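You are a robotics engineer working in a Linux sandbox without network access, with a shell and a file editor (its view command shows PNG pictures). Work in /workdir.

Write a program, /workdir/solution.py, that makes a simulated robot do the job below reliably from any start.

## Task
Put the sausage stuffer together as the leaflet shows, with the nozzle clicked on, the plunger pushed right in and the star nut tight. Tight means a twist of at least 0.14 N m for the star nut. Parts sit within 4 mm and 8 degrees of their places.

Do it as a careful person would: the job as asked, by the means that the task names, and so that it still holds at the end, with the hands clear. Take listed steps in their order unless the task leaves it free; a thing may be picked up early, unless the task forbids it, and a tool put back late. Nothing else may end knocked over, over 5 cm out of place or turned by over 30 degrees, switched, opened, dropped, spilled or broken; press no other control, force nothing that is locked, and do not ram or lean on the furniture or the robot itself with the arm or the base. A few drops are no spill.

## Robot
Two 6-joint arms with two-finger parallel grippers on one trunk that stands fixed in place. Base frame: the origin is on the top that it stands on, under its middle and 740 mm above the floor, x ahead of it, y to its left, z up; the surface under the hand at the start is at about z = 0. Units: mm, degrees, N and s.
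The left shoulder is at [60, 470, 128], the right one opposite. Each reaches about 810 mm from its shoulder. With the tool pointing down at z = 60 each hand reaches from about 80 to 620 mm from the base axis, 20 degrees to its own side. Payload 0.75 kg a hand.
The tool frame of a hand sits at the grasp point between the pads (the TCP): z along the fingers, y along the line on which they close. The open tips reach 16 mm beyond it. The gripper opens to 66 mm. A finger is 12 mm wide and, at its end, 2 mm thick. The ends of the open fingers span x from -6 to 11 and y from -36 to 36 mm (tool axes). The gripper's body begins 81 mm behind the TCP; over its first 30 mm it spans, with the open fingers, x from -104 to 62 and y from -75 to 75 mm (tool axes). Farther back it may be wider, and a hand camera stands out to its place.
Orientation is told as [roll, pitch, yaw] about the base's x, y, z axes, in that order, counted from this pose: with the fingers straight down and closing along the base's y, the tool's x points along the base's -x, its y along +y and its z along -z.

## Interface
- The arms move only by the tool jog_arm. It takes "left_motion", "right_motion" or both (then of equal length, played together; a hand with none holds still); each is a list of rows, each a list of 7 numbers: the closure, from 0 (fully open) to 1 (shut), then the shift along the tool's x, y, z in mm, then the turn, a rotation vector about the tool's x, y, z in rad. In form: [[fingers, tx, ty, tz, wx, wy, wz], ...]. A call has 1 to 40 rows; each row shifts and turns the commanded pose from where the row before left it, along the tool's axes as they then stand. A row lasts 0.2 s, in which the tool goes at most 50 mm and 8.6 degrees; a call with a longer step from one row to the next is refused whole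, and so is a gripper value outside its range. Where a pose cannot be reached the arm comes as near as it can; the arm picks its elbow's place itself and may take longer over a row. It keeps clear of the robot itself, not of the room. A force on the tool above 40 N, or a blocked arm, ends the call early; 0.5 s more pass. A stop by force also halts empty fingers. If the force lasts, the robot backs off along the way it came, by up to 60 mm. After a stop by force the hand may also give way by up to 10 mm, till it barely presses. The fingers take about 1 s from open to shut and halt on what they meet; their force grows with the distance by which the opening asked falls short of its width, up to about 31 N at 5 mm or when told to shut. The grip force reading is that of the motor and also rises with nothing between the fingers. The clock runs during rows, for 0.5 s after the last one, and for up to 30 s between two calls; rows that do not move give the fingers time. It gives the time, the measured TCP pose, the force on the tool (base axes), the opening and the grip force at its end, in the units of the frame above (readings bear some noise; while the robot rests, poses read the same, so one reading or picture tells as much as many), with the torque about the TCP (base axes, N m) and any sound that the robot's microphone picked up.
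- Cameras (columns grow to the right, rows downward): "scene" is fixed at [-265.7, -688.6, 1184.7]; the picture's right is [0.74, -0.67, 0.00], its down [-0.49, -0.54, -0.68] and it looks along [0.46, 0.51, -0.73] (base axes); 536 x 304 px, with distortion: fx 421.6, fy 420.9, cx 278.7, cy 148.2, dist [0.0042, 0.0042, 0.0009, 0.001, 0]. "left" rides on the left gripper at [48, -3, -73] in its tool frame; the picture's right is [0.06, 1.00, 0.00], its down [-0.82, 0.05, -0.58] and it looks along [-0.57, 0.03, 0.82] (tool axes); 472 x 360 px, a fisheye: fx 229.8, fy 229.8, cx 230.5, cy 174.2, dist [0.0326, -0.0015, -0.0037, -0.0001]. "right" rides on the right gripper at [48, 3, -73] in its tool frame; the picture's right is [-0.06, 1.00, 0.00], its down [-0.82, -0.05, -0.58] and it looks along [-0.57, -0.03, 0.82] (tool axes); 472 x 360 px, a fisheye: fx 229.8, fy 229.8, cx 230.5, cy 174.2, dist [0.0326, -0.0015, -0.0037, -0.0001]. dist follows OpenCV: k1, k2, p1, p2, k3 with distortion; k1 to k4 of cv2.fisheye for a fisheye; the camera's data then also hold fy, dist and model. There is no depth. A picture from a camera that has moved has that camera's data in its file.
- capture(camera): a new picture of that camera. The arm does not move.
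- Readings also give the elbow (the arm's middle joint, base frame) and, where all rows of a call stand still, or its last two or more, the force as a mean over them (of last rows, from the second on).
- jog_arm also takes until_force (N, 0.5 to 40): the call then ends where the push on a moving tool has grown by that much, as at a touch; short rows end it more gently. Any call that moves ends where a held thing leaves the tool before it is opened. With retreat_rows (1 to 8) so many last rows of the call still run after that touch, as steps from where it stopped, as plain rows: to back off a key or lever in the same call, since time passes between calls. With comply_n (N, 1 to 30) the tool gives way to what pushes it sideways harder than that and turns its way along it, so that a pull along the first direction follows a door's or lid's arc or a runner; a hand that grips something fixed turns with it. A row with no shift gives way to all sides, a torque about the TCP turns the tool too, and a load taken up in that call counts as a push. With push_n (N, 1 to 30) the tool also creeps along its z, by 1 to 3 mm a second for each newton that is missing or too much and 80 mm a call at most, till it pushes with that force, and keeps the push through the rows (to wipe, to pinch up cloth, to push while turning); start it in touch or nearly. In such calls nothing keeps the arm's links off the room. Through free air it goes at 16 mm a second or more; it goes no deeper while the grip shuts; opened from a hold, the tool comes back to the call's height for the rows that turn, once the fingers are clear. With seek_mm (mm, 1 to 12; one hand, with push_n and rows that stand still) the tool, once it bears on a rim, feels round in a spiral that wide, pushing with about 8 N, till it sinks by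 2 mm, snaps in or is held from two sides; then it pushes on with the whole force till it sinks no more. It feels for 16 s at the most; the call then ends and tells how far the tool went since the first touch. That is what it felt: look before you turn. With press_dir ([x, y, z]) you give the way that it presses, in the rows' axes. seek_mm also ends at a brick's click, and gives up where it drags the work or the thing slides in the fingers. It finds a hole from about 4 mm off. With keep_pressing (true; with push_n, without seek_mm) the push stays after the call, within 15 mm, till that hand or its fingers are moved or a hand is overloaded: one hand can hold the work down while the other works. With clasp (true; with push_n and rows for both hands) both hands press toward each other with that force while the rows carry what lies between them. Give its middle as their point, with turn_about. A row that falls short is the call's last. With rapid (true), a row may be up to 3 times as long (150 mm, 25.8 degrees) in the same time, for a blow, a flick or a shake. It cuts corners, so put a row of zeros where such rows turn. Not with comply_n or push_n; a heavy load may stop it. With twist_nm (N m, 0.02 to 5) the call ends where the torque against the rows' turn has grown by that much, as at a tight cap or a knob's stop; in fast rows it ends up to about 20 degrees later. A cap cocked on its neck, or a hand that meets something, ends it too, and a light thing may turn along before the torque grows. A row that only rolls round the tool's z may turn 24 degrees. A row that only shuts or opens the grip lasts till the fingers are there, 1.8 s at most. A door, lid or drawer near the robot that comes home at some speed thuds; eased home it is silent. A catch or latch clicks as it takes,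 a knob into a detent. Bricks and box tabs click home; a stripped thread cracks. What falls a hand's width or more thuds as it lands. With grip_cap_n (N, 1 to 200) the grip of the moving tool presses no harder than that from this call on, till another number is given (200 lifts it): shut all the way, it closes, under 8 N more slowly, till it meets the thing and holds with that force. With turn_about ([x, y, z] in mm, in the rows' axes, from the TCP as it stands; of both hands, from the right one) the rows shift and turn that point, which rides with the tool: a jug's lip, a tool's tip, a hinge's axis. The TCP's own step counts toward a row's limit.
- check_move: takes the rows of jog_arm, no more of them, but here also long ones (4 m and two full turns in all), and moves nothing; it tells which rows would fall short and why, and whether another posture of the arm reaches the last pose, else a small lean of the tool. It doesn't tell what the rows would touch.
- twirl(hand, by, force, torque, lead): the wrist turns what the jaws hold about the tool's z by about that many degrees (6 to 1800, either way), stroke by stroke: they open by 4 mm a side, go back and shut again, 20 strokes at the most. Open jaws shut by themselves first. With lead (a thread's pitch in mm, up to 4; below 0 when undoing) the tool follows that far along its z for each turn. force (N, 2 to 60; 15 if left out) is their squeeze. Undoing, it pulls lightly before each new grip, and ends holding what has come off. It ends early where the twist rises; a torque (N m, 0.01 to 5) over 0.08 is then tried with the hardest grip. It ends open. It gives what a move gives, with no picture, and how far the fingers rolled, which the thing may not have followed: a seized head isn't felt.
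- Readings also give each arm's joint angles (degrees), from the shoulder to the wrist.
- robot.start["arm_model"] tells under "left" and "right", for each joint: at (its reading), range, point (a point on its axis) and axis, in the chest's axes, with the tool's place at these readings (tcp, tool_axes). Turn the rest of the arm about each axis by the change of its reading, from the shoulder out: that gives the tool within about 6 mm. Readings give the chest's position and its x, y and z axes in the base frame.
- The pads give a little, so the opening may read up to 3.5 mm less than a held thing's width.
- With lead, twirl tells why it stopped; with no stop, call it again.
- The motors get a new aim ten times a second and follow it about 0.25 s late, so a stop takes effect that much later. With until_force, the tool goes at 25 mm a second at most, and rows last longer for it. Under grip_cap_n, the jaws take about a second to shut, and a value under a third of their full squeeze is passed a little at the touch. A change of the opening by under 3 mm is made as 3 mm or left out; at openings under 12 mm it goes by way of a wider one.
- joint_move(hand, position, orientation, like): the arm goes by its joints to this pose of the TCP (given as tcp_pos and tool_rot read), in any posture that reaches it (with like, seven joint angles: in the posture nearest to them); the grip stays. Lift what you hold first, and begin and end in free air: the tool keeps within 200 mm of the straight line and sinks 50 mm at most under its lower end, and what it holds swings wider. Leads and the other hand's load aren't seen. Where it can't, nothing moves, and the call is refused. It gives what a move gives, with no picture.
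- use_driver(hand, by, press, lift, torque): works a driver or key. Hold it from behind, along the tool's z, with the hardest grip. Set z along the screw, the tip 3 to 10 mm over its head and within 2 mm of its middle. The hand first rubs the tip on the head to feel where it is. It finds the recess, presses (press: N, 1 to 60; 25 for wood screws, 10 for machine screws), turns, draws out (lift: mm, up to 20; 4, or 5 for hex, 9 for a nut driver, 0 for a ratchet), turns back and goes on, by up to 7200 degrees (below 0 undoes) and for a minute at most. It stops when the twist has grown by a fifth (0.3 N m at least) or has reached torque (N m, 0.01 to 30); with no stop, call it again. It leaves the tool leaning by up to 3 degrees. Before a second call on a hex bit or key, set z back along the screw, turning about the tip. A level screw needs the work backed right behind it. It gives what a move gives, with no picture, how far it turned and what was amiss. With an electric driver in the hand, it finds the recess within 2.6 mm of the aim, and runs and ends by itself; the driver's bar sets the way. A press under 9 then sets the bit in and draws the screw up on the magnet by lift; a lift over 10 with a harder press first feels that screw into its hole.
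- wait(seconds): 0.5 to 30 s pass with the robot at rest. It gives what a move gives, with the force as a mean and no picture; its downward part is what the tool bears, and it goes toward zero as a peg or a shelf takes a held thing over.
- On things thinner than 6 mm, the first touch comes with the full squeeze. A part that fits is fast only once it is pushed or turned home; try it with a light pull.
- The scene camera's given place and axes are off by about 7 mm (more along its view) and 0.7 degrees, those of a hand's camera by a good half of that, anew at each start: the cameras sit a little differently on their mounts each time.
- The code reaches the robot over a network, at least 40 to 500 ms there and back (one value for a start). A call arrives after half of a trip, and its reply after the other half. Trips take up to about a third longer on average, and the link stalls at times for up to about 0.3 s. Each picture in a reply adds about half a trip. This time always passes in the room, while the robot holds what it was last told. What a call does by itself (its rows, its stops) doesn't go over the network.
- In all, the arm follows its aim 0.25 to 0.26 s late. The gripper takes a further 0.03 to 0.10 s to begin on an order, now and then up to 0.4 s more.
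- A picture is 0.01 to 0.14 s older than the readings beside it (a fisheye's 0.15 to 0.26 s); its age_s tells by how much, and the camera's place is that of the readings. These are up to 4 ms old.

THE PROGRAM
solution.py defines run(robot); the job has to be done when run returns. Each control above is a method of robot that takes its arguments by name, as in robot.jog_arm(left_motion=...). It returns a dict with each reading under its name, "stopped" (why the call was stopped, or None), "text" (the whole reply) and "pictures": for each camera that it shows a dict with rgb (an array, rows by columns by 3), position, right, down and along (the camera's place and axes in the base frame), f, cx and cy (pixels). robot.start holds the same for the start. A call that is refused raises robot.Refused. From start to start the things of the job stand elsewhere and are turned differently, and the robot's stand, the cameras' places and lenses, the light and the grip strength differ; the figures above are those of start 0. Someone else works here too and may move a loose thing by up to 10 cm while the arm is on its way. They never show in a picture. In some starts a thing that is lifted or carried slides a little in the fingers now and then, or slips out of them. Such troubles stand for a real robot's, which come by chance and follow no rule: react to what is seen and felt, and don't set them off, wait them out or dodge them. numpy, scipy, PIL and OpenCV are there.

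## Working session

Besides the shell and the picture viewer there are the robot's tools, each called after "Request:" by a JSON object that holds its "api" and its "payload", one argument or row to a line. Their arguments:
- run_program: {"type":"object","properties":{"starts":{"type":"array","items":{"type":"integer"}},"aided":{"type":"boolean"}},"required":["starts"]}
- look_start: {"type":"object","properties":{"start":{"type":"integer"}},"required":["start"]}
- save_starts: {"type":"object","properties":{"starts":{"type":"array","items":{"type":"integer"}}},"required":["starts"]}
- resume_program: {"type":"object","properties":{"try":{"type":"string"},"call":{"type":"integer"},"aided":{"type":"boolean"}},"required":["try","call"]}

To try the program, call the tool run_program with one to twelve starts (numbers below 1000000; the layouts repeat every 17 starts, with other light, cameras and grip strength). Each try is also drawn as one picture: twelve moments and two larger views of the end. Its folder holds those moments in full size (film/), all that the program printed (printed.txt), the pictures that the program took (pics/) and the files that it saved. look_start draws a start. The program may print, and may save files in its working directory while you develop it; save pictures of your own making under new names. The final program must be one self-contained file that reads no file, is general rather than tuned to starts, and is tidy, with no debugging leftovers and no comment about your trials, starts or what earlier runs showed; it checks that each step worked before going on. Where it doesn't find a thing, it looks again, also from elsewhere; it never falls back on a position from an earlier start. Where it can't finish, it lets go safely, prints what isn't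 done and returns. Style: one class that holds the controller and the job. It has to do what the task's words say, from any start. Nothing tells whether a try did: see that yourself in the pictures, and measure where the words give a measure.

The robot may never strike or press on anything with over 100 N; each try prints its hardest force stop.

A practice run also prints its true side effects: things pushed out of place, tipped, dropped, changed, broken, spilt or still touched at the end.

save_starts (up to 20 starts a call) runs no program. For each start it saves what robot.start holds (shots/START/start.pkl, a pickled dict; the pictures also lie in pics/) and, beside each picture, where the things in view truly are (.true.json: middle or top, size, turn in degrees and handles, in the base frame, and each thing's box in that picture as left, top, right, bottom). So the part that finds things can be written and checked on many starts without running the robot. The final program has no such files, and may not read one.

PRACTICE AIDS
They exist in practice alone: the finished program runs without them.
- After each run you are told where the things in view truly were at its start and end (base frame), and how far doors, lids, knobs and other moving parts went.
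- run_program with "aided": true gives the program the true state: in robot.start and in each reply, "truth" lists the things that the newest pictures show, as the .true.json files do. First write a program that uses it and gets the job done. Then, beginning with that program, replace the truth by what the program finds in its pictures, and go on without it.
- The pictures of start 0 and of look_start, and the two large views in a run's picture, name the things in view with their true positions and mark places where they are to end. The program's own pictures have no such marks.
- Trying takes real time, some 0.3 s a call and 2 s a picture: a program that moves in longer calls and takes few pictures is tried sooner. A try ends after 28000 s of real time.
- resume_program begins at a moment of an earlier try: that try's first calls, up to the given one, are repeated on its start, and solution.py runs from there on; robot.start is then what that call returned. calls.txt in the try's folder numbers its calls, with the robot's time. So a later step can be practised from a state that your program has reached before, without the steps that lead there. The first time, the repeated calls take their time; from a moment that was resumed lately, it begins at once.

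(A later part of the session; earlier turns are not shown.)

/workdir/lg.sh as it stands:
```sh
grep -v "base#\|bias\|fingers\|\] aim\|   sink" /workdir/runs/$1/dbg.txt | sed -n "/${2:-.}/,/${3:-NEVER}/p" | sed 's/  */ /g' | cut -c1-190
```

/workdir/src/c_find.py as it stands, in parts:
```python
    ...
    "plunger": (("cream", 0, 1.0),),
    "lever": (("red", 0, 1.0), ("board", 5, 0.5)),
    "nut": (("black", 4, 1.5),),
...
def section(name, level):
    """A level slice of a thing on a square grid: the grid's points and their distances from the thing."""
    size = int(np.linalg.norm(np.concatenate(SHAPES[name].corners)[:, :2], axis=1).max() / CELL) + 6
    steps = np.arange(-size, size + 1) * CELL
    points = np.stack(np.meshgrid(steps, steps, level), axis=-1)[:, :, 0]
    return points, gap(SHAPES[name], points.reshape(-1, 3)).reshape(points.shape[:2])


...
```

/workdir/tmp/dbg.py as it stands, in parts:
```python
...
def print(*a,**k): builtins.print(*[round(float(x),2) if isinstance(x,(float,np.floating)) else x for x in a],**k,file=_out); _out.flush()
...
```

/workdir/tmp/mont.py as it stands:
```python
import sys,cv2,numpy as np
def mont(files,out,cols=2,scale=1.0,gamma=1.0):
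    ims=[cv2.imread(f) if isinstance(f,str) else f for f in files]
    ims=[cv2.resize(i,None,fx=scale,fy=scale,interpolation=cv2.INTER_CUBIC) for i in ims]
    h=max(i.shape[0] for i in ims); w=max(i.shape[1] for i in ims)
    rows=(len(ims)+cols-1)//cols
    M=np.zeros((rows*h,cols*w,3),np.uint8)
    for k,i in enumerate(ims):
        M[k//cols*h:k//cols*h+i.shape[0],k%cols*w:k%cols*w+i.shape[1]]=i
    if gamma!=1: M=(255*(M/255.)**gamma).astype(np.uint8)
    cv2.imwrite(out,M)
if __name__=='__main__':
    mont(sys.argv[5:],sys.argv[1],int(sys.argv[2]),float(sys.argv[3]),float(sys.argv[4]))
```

Request:
{"api": "run_program", "payload": {
  "starts": [0,2],
  "aided": true
}}

```text
start 0: the program ran to its end; ended at 444 s after 318 calls; force stops 0; side effects: none; picture: runs/017_start0/film.png
truly, at the start (base frame, mm): stuffer barrel middle [273.0, 259.0, 42.0], turned 10.0 degrees; plunger middle [308.0, -132.0, 33.0], turned -83.0 degrees; stuffer lever middle [570.0, -306.0, 8.0], turned -90.0 degrees; sausage nozzle middle [446.0, 379.0, 30.0], turned -141.0 degrees; star nut middle [448.0, 276.0, 11.0], turned 154.0 degrees; plunger rest middle [307.0, -124.0, 14.0], turned -83.0 degrees; barrel rest middle [269.0, 260.0, 15.0], turned -80.0 degrees; nozzle rest middle [444.0, 374.0, 13.0], turned -121.0 degrees; lever rest middle [561.0, -272.0, 8.0], turned 180.0 degrees; leaflet middle [703.0, 117.0, 133.0], turned -89.0 degrees
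truly, at the end (base frame, mm): stuffer barrel middle [420.0, 119.0, 68.0], turned -1.0 degrees; plunger middle [420.0, 59.0, 68.0], turned -90.0 degrees; stuffer lever middle [570.0, -306.0, 8.0], turned -90.0 degrees; sausage nozzle middle [420.0, 225.0, 68.0], turned 1.0 degrees; barrel rest middle [269.0, 261.0, 15.0], turned -80.0 degrees; nozzle rest middle [444.0, 374.0, 13.0], turned -121.0 degrees; lever rest middle [561.0, -272.0, 8.0], turned 180.0 degrees; plunger rest middle [307.0, -124.0, 14.0], turned -83.0 degrees
solution.py:531: RuntimeWarning: invalid value encountered in divide
  kernel, middle = np.float32(inside / inside.sum() - against * halo / halo.sum()), (len(distance) // 2,) * 2
, shift(z=50) @ seat])
    ~~~~~~~~~~^^^^^^^^^^^^^^^^^^^^^^^^^^^^^^^^^^^^^^^^^^^
  File "solution.py", line 1128, in fetch
    self.locate(name)
    ~~~~~~~~~~~^^^^^^
  File "solution.py", line 967, in locate
    raise Setback(f"the {name} was not found")
<run_path>.Setback: the lever was not found

start 2: the program ran to its end; ended at 396 s after 274 calls; force stops 0; side effects: none; picture: runs/017_start2/film.png
truly, at the start (base frame, mm): stuffer barrel middle [192.0, 253.0, 42.0], turned 30.0 degrees; plunger middle [279.0, -96.0, 33.0], turned -53.0 degrees; stuffer lever middle [455.0, -230.0, 8.0], turned -106.0 degrees; sausage nozzle middle [327.0, 401.0, 30.0], turned -75.0 degrees; star nut middle [550.0, 393.0, 11.0], turned -100.0 degrees; barrel rest middle [188.0, 253.0, 15.0], turned -60.0 degrees; nozzle rest middle [330.0, 397.0, 13.0], turned -55.0 degrees; leaflet middle [691.0, 198.0, 133.0], turned -92.0 degrees
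truly, at the end (base frame, mm): stuffer barrel middle [420.0, 219.0, 68.0], turned -1.0 degrees; plunger middle [420.0, 159.0, 68.0], turned -90.0 degrees; stuffer lever middle [455.0, -230.0, 8.0], turned -106.0 degrees; sausage nozzle middle [419.0, 326.0, 69.0], turned -168.0 degrees; star nut middle [550.0, 393.0, 11.0], turned -100.0 degrees; barrel rest middle [188.0, 253.0, 15.0], turned -60.0 degrees; nozzle rest middle [329.0, 397.0, 13.0], turned -55.0 degrees; plunger rest middle [275.0, -90.0, 14.0], turned -53.0 degrees; lever rest middle [496.0, -181.0, 8.0], turned -160.0 degrees
solution.py:531: RuntimeWarning: invalid value encountered in divide
  kernel, middle = np.float32(inside / inside.sum() - against * halo / halo.sum()), (len(distance) // 2,) * 2
, shift(z=50) @ seat])
    ~~~~~~~~~~^^^^^^^^^^^^^^^^^^^^^^^^^^^^^^^^^^^^^^^^^^^
  File "solution.py", line 1128, in fetch
    self.locate(name)
    ~~~~~~~~~~~^^^^^^
  File "solution.py", line 967, in locate
    raise Setback(f"the {name} was not found")
<run_path>.Setback: the lever was not found
```

```bash
cd /workdir; sed -i 's/("board", 5, 0.5)/("board", 3.5, 0.5)/' src/c_find.py; python3 - <<'E'
exec(open('/workdir/tmp/dev.py').read())
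print((section('lever',3.5)[1]<-1).sum(),(section('lever',3.5)[1]<-.5).sum())
E
sh lg.sh 017_start2 "MARK barrel" "Traceback"; sh lg.sh 017_start0 "MARK plungerheld" "Traceback"
```

```text
0 147
MARK barrel call 120 t=188
 located#30 s0.95 w46 l1.00 [328.2 398.9 30.7] ypr -54.9 -2.4 -0.2 nozzle
194s [123] plan 0.28 [ 24.3 0. 10.7 0. 165. 0. ] [ 24.3 0.9 10.6 -0.9 164.9 -7.2]
 spot#31 s0.96 w60 l1.00 [328.3 398.9 31.2] ypr -55.3 -2.1 -0.2 nozzle
 spot#32 s0.97 w78 l1.00 [328.2 399.1 31.4] ypr -55.2 -1.5 -0.2 nozzle
 spot#33 s0.96 w95 l1.00 [328.4 399.2 31.4] ypr -55.2 -1.2 -0.3 nozzle
218s [143] shut 32.7 24.9 [ 1. -1.1 0.6 -0.1 -0. 0. ]
 gauge#34 s0.94 w72 l0.00 [324.9 397.9 88.9] ypr -57.1 -1.1 -6.0 nozzle 32.7 [ 0.4 0.5 0.1 0. -0.3 -0.9]
 gauge#35 s0.92 w70 l0.00 [420.7 368.5 89.2] ypr -89.9 -0.4 -0.6 nozzle 32.7 [-0.1 -0. -0.1 -0. 0.1 -0. ]
234s [160] bring [-0.6 -0.3 -0.8 -0.7 0.2 -0.3] [-0.6 -0.6 -1. ] [-3.3, 0.3, -0.3]
 gauge#36 s0.93 w72 l0.00 [420.8 348.4 67.4] ypr -90.4 -0.4 -0.9 nozzle 32.7 [ 0.3 -0.1 -0. -0.1 0.1 -0. ]
237s [163] bring [ 0.2 -0.7 -0.6 -0.5 -0.1 -0.1] [ 0.2 -0.7 -0.5] [5.6, -1.3, -0.8]
238s [164] push 2 [-13.3 -1.9 -1.1 -0.2 -0.1 -0.2] [-1.4, 0.8, 0.4]
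239s [165] push 4 [-8.9 -1.5 0.1 0. -0.2 0.3] [-1.7, 3.7, -2.4]
241s [166] push 7 [-6.1 -1. -0. 0.1 -0.2 0.5] [-2.3, 7.0, -0.5]
242s [167] push 10 [-4.6 -0.9 -0.1 0.3 -0.2 0.2] [-0.7, 10.3, -1.5]
243s [168] push 14 [-3.2 -0.6 -0. 0.2 -0.2 0.3] [-6.3, 14.4, -0.8]
 [169] TEXT None ['heard: snap']
244s [169] push 18 [ 1. -1.1 0.9 0.3 -0.6 0.3] [0.4, 15.8, -2.7]
 part#37 s0.77 w119 l0.00 [420.7 215.1 67.2] ypr -89.9 -0.0 -1.1 barrel [ 2.2 -0.4 -0.6 -1.1 0. 0.2]
 part#37 s0.96 w61 l0.00 [419.8 322. 69.6] ypr -88.7 -2.7 0.3 nozzle [-0.1 -1.4 1.9 0.3 2.7 1.3]
MARK nozzle call 175 t=253
 located#38 s0.83 w132 l0.87 [279.9 -96.3 34.5] ypr -53.2 1.2 5.2 plunger
264s [179] plan 1.53 [ 15. -0. 7. -171.7 0. 54.1] [ 15. -0. 7. -171.7 0. 54.1]
 spot#39 s0.87 w108 l0.67 [279.7 -97.1 32.5] ypr -52.8 0.7 3.2 plunger
 spot#40 s0.87 w125 l0.73 [279.7 -97.1 31.4] ypr -52.8 0.1 2.6 plunger
 spot#41 s0.88 w126 l0.68 [279.3 -97.3 30.7] ypr -52.8 -0.2 2.2 plunger
287s [194] shut 15.3 25.1 [ 0.8 0.2 -0.2 0.2 -0. 0.2]
 gauge#42 s0.86 w68 l0.00 [281.4 -97.4 86.5] ypr -52.6 0.3 1.3 plunger 15.1 [ 0.2 2.1 0.2 -0.2 -0.2 0.1]
MARK plungerheld call 197 t=290
 gauge#43 s0.83 w67 l0.00 [421. 25.5 138.2] ypr -90.8 0.1 0.2 plunger 15.1 [-0.3 -0.4 -0.2 0. -0. -0.2]
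299s [203] bring [ 0.1 -0.7 -1. 0. -0.2 0.2] [ 0.1 -0.7 -1. ] [-2.7, -2.9, 0.6]
 gauge#44,45 s0.73 w138 l0.00 [421.2 26.9 110.5] ypr -89.5 -0.1 0.7 plunger 15.1 [-2.8 0.6 -0.2 1. -0.3 -0.1]
308s [210] bring [-0.6 -0.1 -0.4 0.1 0. -0.1] [-0.6 0.1 -0.3] [0.4, -0.3, 0.9]
313s [216] bring [-0. -0.1 0.9 -0. -0.4 0.2] [-0. -0.5 0.2] [0.9, 1.1, 2.1]
 gauge#46,47 s0.71 w109 l0.00 [421.3 26. 68.4] ypr -90.0 0.1 -0.9 plunger 15.1 [-0.9 -0.4 -0.5 -0.1 -0. 0.2]
317s [221] bring [ 0.5 0.6 0. -0.3 0.1 -0.1] [0.6 0.8 0.3] [0.4, -1.0, 1.5]
318s [222] slide 10 [-8.6 0.8 -0.1 -0. -0.1 -0. ] [-4.9, -6.2, 1.4]
320s [223] slide 17 [-16.8 0.6 -0.3 0.2 0. -0.2] [-4.8, -5.8, 0.3]
321s [224] slide 27 [-27.5 0.8 -0.2 0.2 -0.1 -0.3] [-4.7, -6.0, 1.7]
322s [225] slide 40 [-39. 1.4 -0. -0.3 0. 0. ] [-5.4, -7.4, -0.6]
 gauge#48,49 s0.91 w82 l0.00 [421.2 62.7 67.7] ypr -90.4 -0.2 0.4 plunger 15.1 [-0. -0.2 0.8 0. 0.7 -0.5]
325s [229] in [94.7 0.2 0.7 0.5 0.2 -0.4] [-4.5, -6.3, 1.8]
 part#50,51 s0.91 w110 l0.00 [420.9 62.7 67.8] ypr -90.0 0.5 0.6 plunger [94.7 -0.1 0.7 0.6 -0.5 0.1]
MARK plungerhalf call 239 t=340
349s [246] shove 94.73 [93.3 -2.4 -0.8 0.3 0.3 0.4] [-4.8, -4.9, -1.0]
351s [247] shove 71.3 [70.4 -0.6 0.1 -0.3 0.2 0. ] [-4.6, -6.0, -0.7]
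352s [248] shove 47.87 [48.1 -0.2 -1.5 -0. -0.3 -0. ] [-4.4, -6.6, -0.4]
354s [249] shove 24.43 [23.9 0.8 -1.6 -0. -0.4 0. ] [-6.7, -7.2, -0.2]
356s [250] shove 1.0 [ 1.7 1.2 -3.6 0. -0.6 0. ] [-6.2, -8.7, -1.3]
357s [251] shove 4 [-0.5 0.8 -2.8 0.2 -0.3 -0. ] [-3.8, -9.1, -0.5]
358s [252] shove 8 [-0.7 0.8 -2.5 0.1 -0.2 -0. ] [-6.3, -15.7, -0.9]
 part#53 s0.85 w74 l0.00 [421.3 156.4 67.4] ypr -89.9 0.2 -0.3 plunger [ 1. 0.3 0.3 -0.3 -0.2 0.2]
MARK plunger call 258 t=366
Traceback (most recent call last):
MARK plungerheld call 224 t=321
 gauge#43 s0.90 w101 l0.00 [423. -73.6 134.4] ypr -90.0 -0.6 -0.6 plunger 15.1 [ 0.5 -0.1 -0.9 0.1 0.5 -0. ]
331s [232] bring [-0.2 0.4 -1.1 -0.5 -0.7 0.3] [-0.2 0.4 -1.1] [-5.3, -5.5, -2.8]
 gauge#44,45 s0.77 w158 l0.00 [419.5 -70.7 111.1] ypr -89.7 0.8 0.2 plunger 15.1 [-2.8 0.2 -0.3 0.4 -0.4 -0.1]
350s [249] bring [ 1.3 0.6 -0.9 -0.5 -0.6 0.3] [ 1.3 0.2 -1.6] [-4.1, -3.8, -1.8]
357s [258] bring [-0.1 0.4 -0.5 -0.4 -0.3 0.2] [-0.1 0. -1.1] [-0.7, -0.2, -2.8]
 gauge#46,47 s0.80 w131 l0.00 [421.1 -69.9 68.6] ypr -90.3 -2.9 0.1 plunger 15.1 [-2.2 -0.2 0.3 1.6 2.9 -0.4]
363s [265] bring [-0.1 0.1 -1.1 0.5 0.1 -0.3] [-0.1 0.6 -1. ] [2.0, 1.3, 0.3]
364s [266] slide 10 [-8.8 -0.1 -1.1 -0.1 0.1 -0.7] [-4.9, -5.4, 1.4]
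365s [267] slide 17 [-16.5 0.4 -0.8 -0.2 0.1 -0.1] [-5.3, -6.2, -1.3]
366s [268] slide 27 [-25.8 0.3 -0.7 0. -0.3 -0.2] [-5.1, -6.0, 0.0]
368s [269] slide 40 [-39.1 0.4 -0.7 0. -0.4 -0.3] [-5.4, -5.9, -0.7]
 gauge#48,49 s0.92 w83 l0.00 [418.6 -35.6 67.8] ypr -90.4 0.7 1.1 plunger 15.1 [ 0.1 0.4 0.3 0.1 0.2 -0. ]
370s [273] in [94.5 -0.6 0.8 1.1 -0.7 -0.3] [-4.5, -6.2, -1.1]
 part#50,51 s0.94 w117 l0.00 [417.9 -35.5 67.1] ypr -90.7 -0.1 -0.3 plunger [94.4 -1.3 0. -0.3 0.1 -0.6]
MARK plungerhalf call 283 t=387
396s [290] shove 94.39 [94.3 -1.4 -3.8 -0.2 -0.4 -0.2] [-4.8, -4.2, -0.2]
398s [291] shove 71.04 [72.4 -0.9 -3.9 -0.2 -0.4 0.1] [-4.9, -4.1, -0.4]
399s [292] shove 47.69 [46.7 -0.8 -1.3 -0.3 -0.4 -0. ] [-5.3, -4.3, 0.1]
401s [293] shove 24.35 [22.1 -1.2 -1.5 0.1 -0.2 0.2] [-5.5, -4.7, -0.5]
402s [294] shove 1.0 [ 1. 0.5 -1.6 0.1 -0.3 0.2] [-3.6, -4.8, -0.5]
404s [295] shove 4 [ 0.3 1.8 -0.7 0.2 -0.2 -0.1] [-4.4, -9.4, -0.9]
405s [296] shove 8 [-0.2 2.7 0.6 0.4 -0.1 -0. ] [-1.5, -10.4, 0.8]
 part#53 s0.88 w74 l0.00 [419.1 58.1 67.2] ypr -90.1 0.2 -0.3 plunger [ 0.8 -0.2 0.2 -0.3 -0.1 -0.1]
MARK plunger call 302 t=413
Traceback (most recent call last):
```

```bash
cd /workdir && ls src tmp runs | head -80 && wc -l src/* && cat mk.sh lg.sh
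```

```text
runs:
002_start4
003_start0
004_start5
005_start4
005_start6
006_start0
007_start0
008_start0
009_start0
010_start0
011_start0
012_start0
013_start12
013_start13
013_start15
013_start2
013_start4
013_start5
013_start7
013_start9
014_start0
014_start2
015_start0
015_start2
016_start0
016_start2
016_start4
017_start0
017_start2

src:
a_geo.py
b_shape.py
c_find.py
c_things.py
c_vision.py
d_arm.py
e_motion.py
f_look.py
g_hand.py
h_job.py

tmp:
T5.pkl
T5b.pkl
a.png
b.png
basem.py
bases.pkl
c.png
cal.pkl
crop.py
dbg.py
dev.py
emb.py
fit0.py
geo.py
kin.py
lib0.py
lib1.py
mont.py
p_barrel.png
p_lever.png
p_nozzle.png
p_nut.png
p_plunger.png
partm.py
parts.pkl
plot.py
refit.py
src_old
sv.py
t1.py
t2.py
t3.py
t4.py
t5.py
t6.py
t7.py
   75 src/a_geo.py
  110 src/b_shape.py
  127 src/c_find.py
   98 src/c_things.py
  160 src/c_vision.py
   76 src/d_arm.py
  157 src/e_motion.py
  134 src/f_look.py
  209 src/g_hand.py
  165 src/h_job.py
 1311 total
cd /workdir; cat src/a_geo.py src/b_shape.py src/c_things.py src/c_vision.py src/c_find.py src/[d-h]_*.py "$@" > solution.py; python3 -m py_compile solution.py
grep -v "base#\|bias\|fingers\|\] aim\|   sink" /workdir/runs/$1/dbg.txt | sed -n "/${2:-.}/,/${3:-NEVER}/p" | sed 's/  */ /g' | cut -c1-190
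```

```bash
cd /workdir && cat src/a_geo.py src/b_shape.py src/c_things.py
```

```text
"""Puts the sausage stuffer together: barrel, nozzle, plunger, lever and star nut.

The parts are found by fitting outline models to the hand cameras' pictures. The stuffer's base
serves as the calibration target for both arms. Units are mm, degrees, N and s; poses are 4 x 4
matrices in the robot's base frame unless told otherwise.
"""
import itertools
from types import SimpleNamespace as Record

import cv2
import numpy as np
from scipy.spatial import ConvexHull
from scipy.spatial.transform import Rotation

X, Y, Z = np.eye(3)


# ---------------------------------------------------------------- poses

def frame(rotation=np.eye(3), origin=(0, 0, 0)):
    pose = np.eye(4)
    pose[:3, :3], pose[:3, 3] = rotation, origin
    return pose


def shift(x=0.0, y=0.0, z=0.0):
    return frame(origin=(x, y, z))


def twist(step):
    """The pose given by a shift and a rotation vector (rad)."""
    return frame(cv2.Rodrigues(np.array(step[3:], float))[0], step[:3])


def untwist(pose):
    return np.r_[pose[:3, 3], Rotation.from_matrix(pose[:3, :3]).as_rotvec()]


def turn(axis, degrees):
    return twist(np.r_[0, 0, 0, axis * np.radians(degrees)])


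def inv(pose):
    return frame(pose[:3, :3].T, -pose[:3, :3].T @ pose[:3, 3])


def apply(pose, points):
    return np.asarray(points, float) @ pose[:3, :3].T + pose[:3, 3]


def adjoint(pose):
    """Carries a small twist from the pose's own axes into those of its parent."""
    rotation = pose[:3, :3]
    return np.block([[rotation, np.cross(pose[:3, 3], rotation.T).T], [0 * rotation, rotation]])


def unit(vectors):
    return vectors / (np.linalg.norm(vectors, axis=-1, keepdims=True) + 1e-12)


def angle(first, second):
    return np.degrees(np.arccos(np.clip(unit(first) @ unit(second), -1, 1)))


def heading(vector):
    return np.degrees(np.arctan2(vector[1], vector[0]))


def spread(mm, degrees):
    """The covariance of a twist with these deviations (one number, or one for each axis)."""
    return np.diag(np.r_[np.ones(3) * mm, np.ones(3) * np.radians(degrees)] ** 2)


def between(first, second, share):
    return first @ twist(untwist(inv(first) @ second) * share)


# ---------------------------------------------------------------- shapes
# A shape has `edges` (samples: point, tangent and the normals of the two faces that meet there),
# `rings` (slices of round surfaces: centre, axis, radius, and the normal's axial and radial part),
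# `hulls` (the planes of its convex pieces) and `corners` (their points).

SAMPLE_STEP = 2.5


def shape(edges=(), rings=(), corners=()):
    return Record(edges=np.array(edges, float).reshape(-1, 4, 3), rings=np.array(rings, float).reshape(-1, 9),
                  corners=list(corners), hulls=[np.unique(ConvexHull(c).equations.round(6), axis=0) for c in corners])


def edge(start, end, first, second):
    count = max(1, round(np.linalg.norm(end - start) / SAMPLE_STEP))
    return [(start + (end - start) * (k + 0.5) / count, unit(end - start), first, second) for k in range(count)]


def block(corners):
    """A convex solid with flat faces."""
    hull, edges = ConvexHull(corners), []
    for k, (face, neighbours) in enumerate(zip(hull.simplices, hull.neighbors)):
        for other in neighbours[neighbours > k]:
            normals = hull.equations[[k, other], :3]
            if angle(*normals) > 12:
                edges += edge(*hull.points[np.intersect1d(face, hull.simplices[other])], *normals)
    return shape(edges, corners=[hull.points])


def box(xs, ys, zs):
    return block(list(itertools.product(xs, ys, zs)))


def circle(radius, count=16):
    around = (np.arange(count) + 0.5) * 2 * np.pi / count
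    return radius * np.c_[np.cos(around), np.sin(around), 0 * around]


def rim(outline, normal):
    """The mouth of a hole in a face with this normal."""
    outline = np.array(outline, float)
    return shape([e for start, end in zip(outline, np.roll(outline, -1, 0)) for e in edge(start, end, normal, normal)])


def lathe(*profile):
    """A round solid about z, from its (height, radius) pairs in rising order."""
    profile = np.array(profile, float)
    runs = np.diff(profile, axis=0)
    normals = unit(np.c_[-runs[:, 1], runs[:, 0]])
    edges, rings, corners = [], [], []
    for (height, radius), first, second in zip(profile[1:], normals, normals[1:]):
        if angle(first, second) > 30:
            edges += [(radius * out + height * Z, np.cross(Z, out), first[0] * Z + first[1] * out, second[0] * Z + second[1] * out)
                      for out in circle(1, max(12, int(2 * np.pi * radius / SAMPLE_STEP)))]
    for start, run, normal in zip(profile, runs, normals):
        if normal[1] > 0.3:
            count = max(1, round(run[0] / SAMPLE_STEP))
            rings += [(0, 0, height, *Z, radius, *normal) for height, radius in start + np.outer(np.arange(count) + 0.5, run / count)]
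            corners.append(np.concatenate([circle(radius) + height * Z for height, radius in (start, start + run)]))
    return shape(edges, rings, corners)


def moved(body, pose):
    edges, rings = body.edges @ pose[:3, :3].T, body.rings.copy()
    edges[:, 0] += pose[:3, 3]
    rings[:, :3], rings[:, 3:6] = apply(pose, rings[:, :3]), rings[:, 3:6] @ pose[:3, :3].T
    return shape(edges, rings, [apply(pose, c) for c in body.corners])


def gap(body, points):
    """About how far each point lies outside the shape; below zero inside."""
    return np.min([(points @ h[:, :3].T + h[:, 3]).max(1) for h in body.hulls], axis=0)


def joined(*bodies, fused=False):
    """Several shapes as one. Fused ones show no edge where they touch."""
    edges = [b.edges[np.all([gap(o, b.edges[:, 0]) > 0.05 for o in bodies if o is not b], axis=0)] if fused else b.edges
             for b in bodies]
    return shape(np.concatenate(edges), np.concatenate([b.rings for b in bodies]), [c for b in bodies for c in b.corners])


def outline(body, eye):
    """The samples of a shape that show as edges from this point: points and tangents."""
    points, tangents, first, second = body.edges.transpose(1, 0, 2)
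    sight = unit(eye - points)
    facing = np.maximum((first * sight).sum(1), (second * sight).sum(1)) > 0.02
    found = [(points[facing], tangents[facing])]
    centre, axis, (radius, axial, radial) = body.rings[:, :3], body.rings[:, 3:6], body.rings[:, 6:].T[..., None]
    height = ((eye - centre) * axis).sum(1, keepdims=True)
    across = eye - centre - height * axis
    cosine = (radius - height * axial / radial) / np.linalg.norm(across, axis=1, keepdims=True)
    grazed = abs(cosine[:, 0]) < 0.98
    for side in (1, -1):
        out = cosine * unit(across) + side * np.sqrt(np.maximum(1 - cosine ** 2, 0)) * np.cross(axis, unit(across))
        found.append(((centre + radius * out)[grazed], (radial * axis - axial * out)[grazed]))
    return [np.concatenate(column) for column in zip(*found)]


def hidden(body, eye, points, margin):
    """Which of the points the shape, grown by the margin, hides from the eye."""
    result = np.zeros(len(points), bool)
    for hull in body.hulls:
        slope = (points - eye) @ hull[:, :3].T
        crossing = -(hull[:, :3] @ eye + hull[:, 3] - margin) / np.where(slope == 0, 1e-9, slope)
        enters = np.where(slope < 0, crossing, 0).max(1)
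        leaves = np.where(slope >= 0, crossing, np.inf).min(1)
        result |= (enters < leaves) & (enters < 1)
    return result


# ---------------------------------------------------------------- the things
# The base's x runs along the barrel toward the lever's post. Each long part has its x the same way
# as it lies on the base, but the lever, whose x runs from its hole to its handle.

ALONG_X = turn(Y, 90)
BASE_HEIGHT = 2.5    # of the board's lower edge over the table
BOARD_TOP, POST_TOP = 17.2, 72.4
BORE_Y, BORE_Z = -16.85, 65.2
STUD = np.array([128.0, 53.1, 91.7])    # its tip
PIN = np.array([92.6, 0.0, 0.0])    # on the plunger
HOLE = np.array([-110.5, 0.0, -3.0])    # in the lever, at its lower face
HUB = np.array([0.0, 0.0, -11.0])    # the nut's lower end
PITCH = 1.25


def cradle(xs, ys, slot, floor, top, bevel):
    """A plate that stands on the board, with a slot about the barrel's axis."""
    ears = [block([(x, y, z) for x in xs for y, z in ((end, floor), (end, top), (BORE_Y + side * slot, floor),
                                                      (BORE_Y + side * slot, top - bevel), (BORE_Y + side * (slot + bevel), top))])
            for side, end in zip((-1, 1), ys)]
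    return joined(box(xs, ys, (BOARD_TOP, floor)), *ears, fused=True)


def finger(side):
    """A finger's hull in tool axes when the grip is shut."""
    corners = [(-1.3, 0, 16), (9.1, 0, 16), (-1.3, 1.5, 16), (9.1, 1.5, 16), (-6.5, 0, 0), (12, 0, 0),
               (-25, 7, -53), (19.5, 5.8, -38), (17, 21.7, -25), (27, 6.6, -56), (27, 28, -56), (-25, 24, -56),
               (-25, 8, -81), (-25, 30, -81), (27, 8, -81), (27, 30, -81)]
    return block(np.array(corners) * (1, side, 1))


def fingertips(width):
    """The ends of both fingers, as they show in the hand's own camera."""
    corners = [(x, y, 16) for x in (-1.3, 9.1) for y in (0, 0.2)]
    corners += [(-14.8, 3.4, -25), (-14.8, 8.4, -25), (16.3, 4.6, -25), (16.3, 21.7, -25)]
    tips = joined(*[block((corners + Y * width / 2) * (1, side, 1)) for side in (1, -1)])
    tips.edges = tips.edges[tips.edges[:, 0, 2] > -23]
    return tips


FINGERS = {side: finger(side) for side in (1, -1)}
GRIPPER_BODY = box((-40, 62), (-75, 75), (-200, -81))
FINGER_POINTS = FINGERS[1].edges[::2, 0]
BODY_POINTS = np.array([(x, y, z) for x in np.linspace(-104, 62, 9) for y in np.linspace(-75, 75, 9) for z in (-81, -111)]
                       + [(x, y, -62) for x in (35, 62) for y in (-15, 0, 15)]
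                       + [(x, y, z) for x in (-50, 0, 50) for y in (-50, 0, 50) for z in (-170, -230)])
HAND_BULK = joined(box((-104, 62), (-75, 75), (-111, -81)), box((-50, 62), (-55, 55), (-250, -62)), box((-25, 27), (-45, 45), (-81, 16)))
SLOT = [(x, side * y, 0) for side in (1, -1) for x, y in ((-48.1, 4.9), (-17.2, 4.9), (-14.2, 1.8))[::side]]
SHAPES = {
    "base": joined(
        box((-161, 161), (-81.5, 81.4), (0, BOARD_TOP)),
        cradle((-135.75, -128.05), (-50.7, 17), 12.7, 53.5, 85.4, 3.9),
        cradle((-18.8, -11), (-60.65, 26.95), 28.8, 37.2, 77, 3.8),
        cradle((43.2, 55), (-78.8, 11), 8.9, 56.1, POST_TOP, 2.9),
        moved(lathe((BOARD_TOP, 0), (BOARD_TOP, 17.3), (22.7, 17.3), (22.7, 11.7), (POST_TOP, 11.7), (POST_TOP, 3.7),
                    (STUD[2] - 0.5, 3.7), (STUD[2] - 0.5, 0)), shift(*STUD[:2]))),
    "leaflet": block([(x, y, z) for x in (-215, 215) for y, z in ((0, 0), (40, 0), (165, 268), (193, 250))]),
    "barrel": moved(joined(
        lathe((-78, 0), (-78, 10), (-76.3, 11.65), (-63.5, 11.65), (-63.5, 15), (-61.3, 15), (-61.3, 12), (-51.4, 12), (-51.4, 25.9),
              (-49.4, 27.9), (47.3, 27.9), (50.2, 33), (53.4, 33), (53.4, 27.9), (78, 27.9), (78, 0)),
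        rim(circle(8.8, 20) - 78 * Z, -Z), rim(circle(25, 60) + 78 * Z, Z)), ALONG_X),
    "nozzle": moved(lathe((-42.5, 0), (-42.5, 7.9), (-1.8, 9.4), (18.3, 16.95), (42.5, 16.95), (42.5, 0)), ALONG_X),
    "plunger": joined(
        moved(lathe((-108, 0), (-108, 19.4), (-104.3, 23.5), (-82, 23.5), (-82, 0)), ALONG_X),
        box((-82, 108), (-7.75, 7.75), (-7.5, 7.5)),
        moved(lathe((7.5, 3.85), (22.6, 3.85), (25.8, 2), (25.8, 0)), shift(*PIN))),
    "lever": joined(
        block([(x, side * y, z) for x, y in ((-124.5, 8.2), (-120.7, 12), (60, 12)) for side in (1, -1) for z in (-3, 3)]),
        box((60, 124.4), (-10.9, 10.9), (-5, 4.1)),
        *[rim(np.array(points) + side * 3 * Z, side * Z) for side in (1, -1) for points in (circle(4.7, 12) + HOLE * X, SLOT)]),
    "nut": joined(
        block([apply(turn(Z, 60 * k + side * 3.2), (17.05, 0, z)) for k in range(6) for side in (1, -1) for z in (-2.2, 10.1)]),
        lathe((HUB[2], 0), (HUB[2], 8.5), (-2.2, 8.5))),
}
# For each part: the heights at which it is looked for (lying on the table, on its rest), its width in
# the grip, how far the fingers open for it, where along it and facing which way it is taken, how far
# the fingertips reach below its middle, the lean that suits the hand, and its symmetry.
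PARTS = {
    "barrel": Record(heights=(30, 41), width=55, gape=66, spots=(0,), facing=0, depth=10, lean=10, round=True, sides=1),
    "nozzle": Record(heights=(16, 30), width=33, gape=56, spots=(23,), facing=0, depth=7, lean=20, round=True, sides=1),
    "plunger": Record(heights=(18, 30), width=15, gape=40, spots=(15, 0, 28), facing=180, depth=11, lean=20, round=False, sides=1),
    "lever": Record(heights=(6, 18), width=23, gape=40, spots=(5, 15, -5, 25, -15, 35, -25), facing=180, depth=4.3, lean=5,
                    round=False, sides=1),
    "nut": Record(heights=(11,), width=28, gape=50, spots=(0,), facing=0, depth=5, lean=15, round=False, sides=6),
}
REST_HEIGHT = 32.0    # the parts' rests have no model; none is higher than this


def lever_seat(pin):
    """Where the lever lies on the base when the plunger's pin stands at this point."""
    return shift(*STUD[:2], POST_TOP) @ turn(Z, heading(pin - STUD)) @ shift(*-HOLE)


SEATS = {"barrel": shift(-75.9, BORE_Y, BORE_Z), "nozzle": shift(-180.5, BORE_Y, BORE_Z), "plunger": shift(-16, BORE_Y, BORE_Z - 0.7),
         "nut": shift(*STUD[:2], POST_TOP + 6) @ shift(*-HUB)}
SEATS["lever"] = lever_seat(apply(SEATS["plunger"], PIN))
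```

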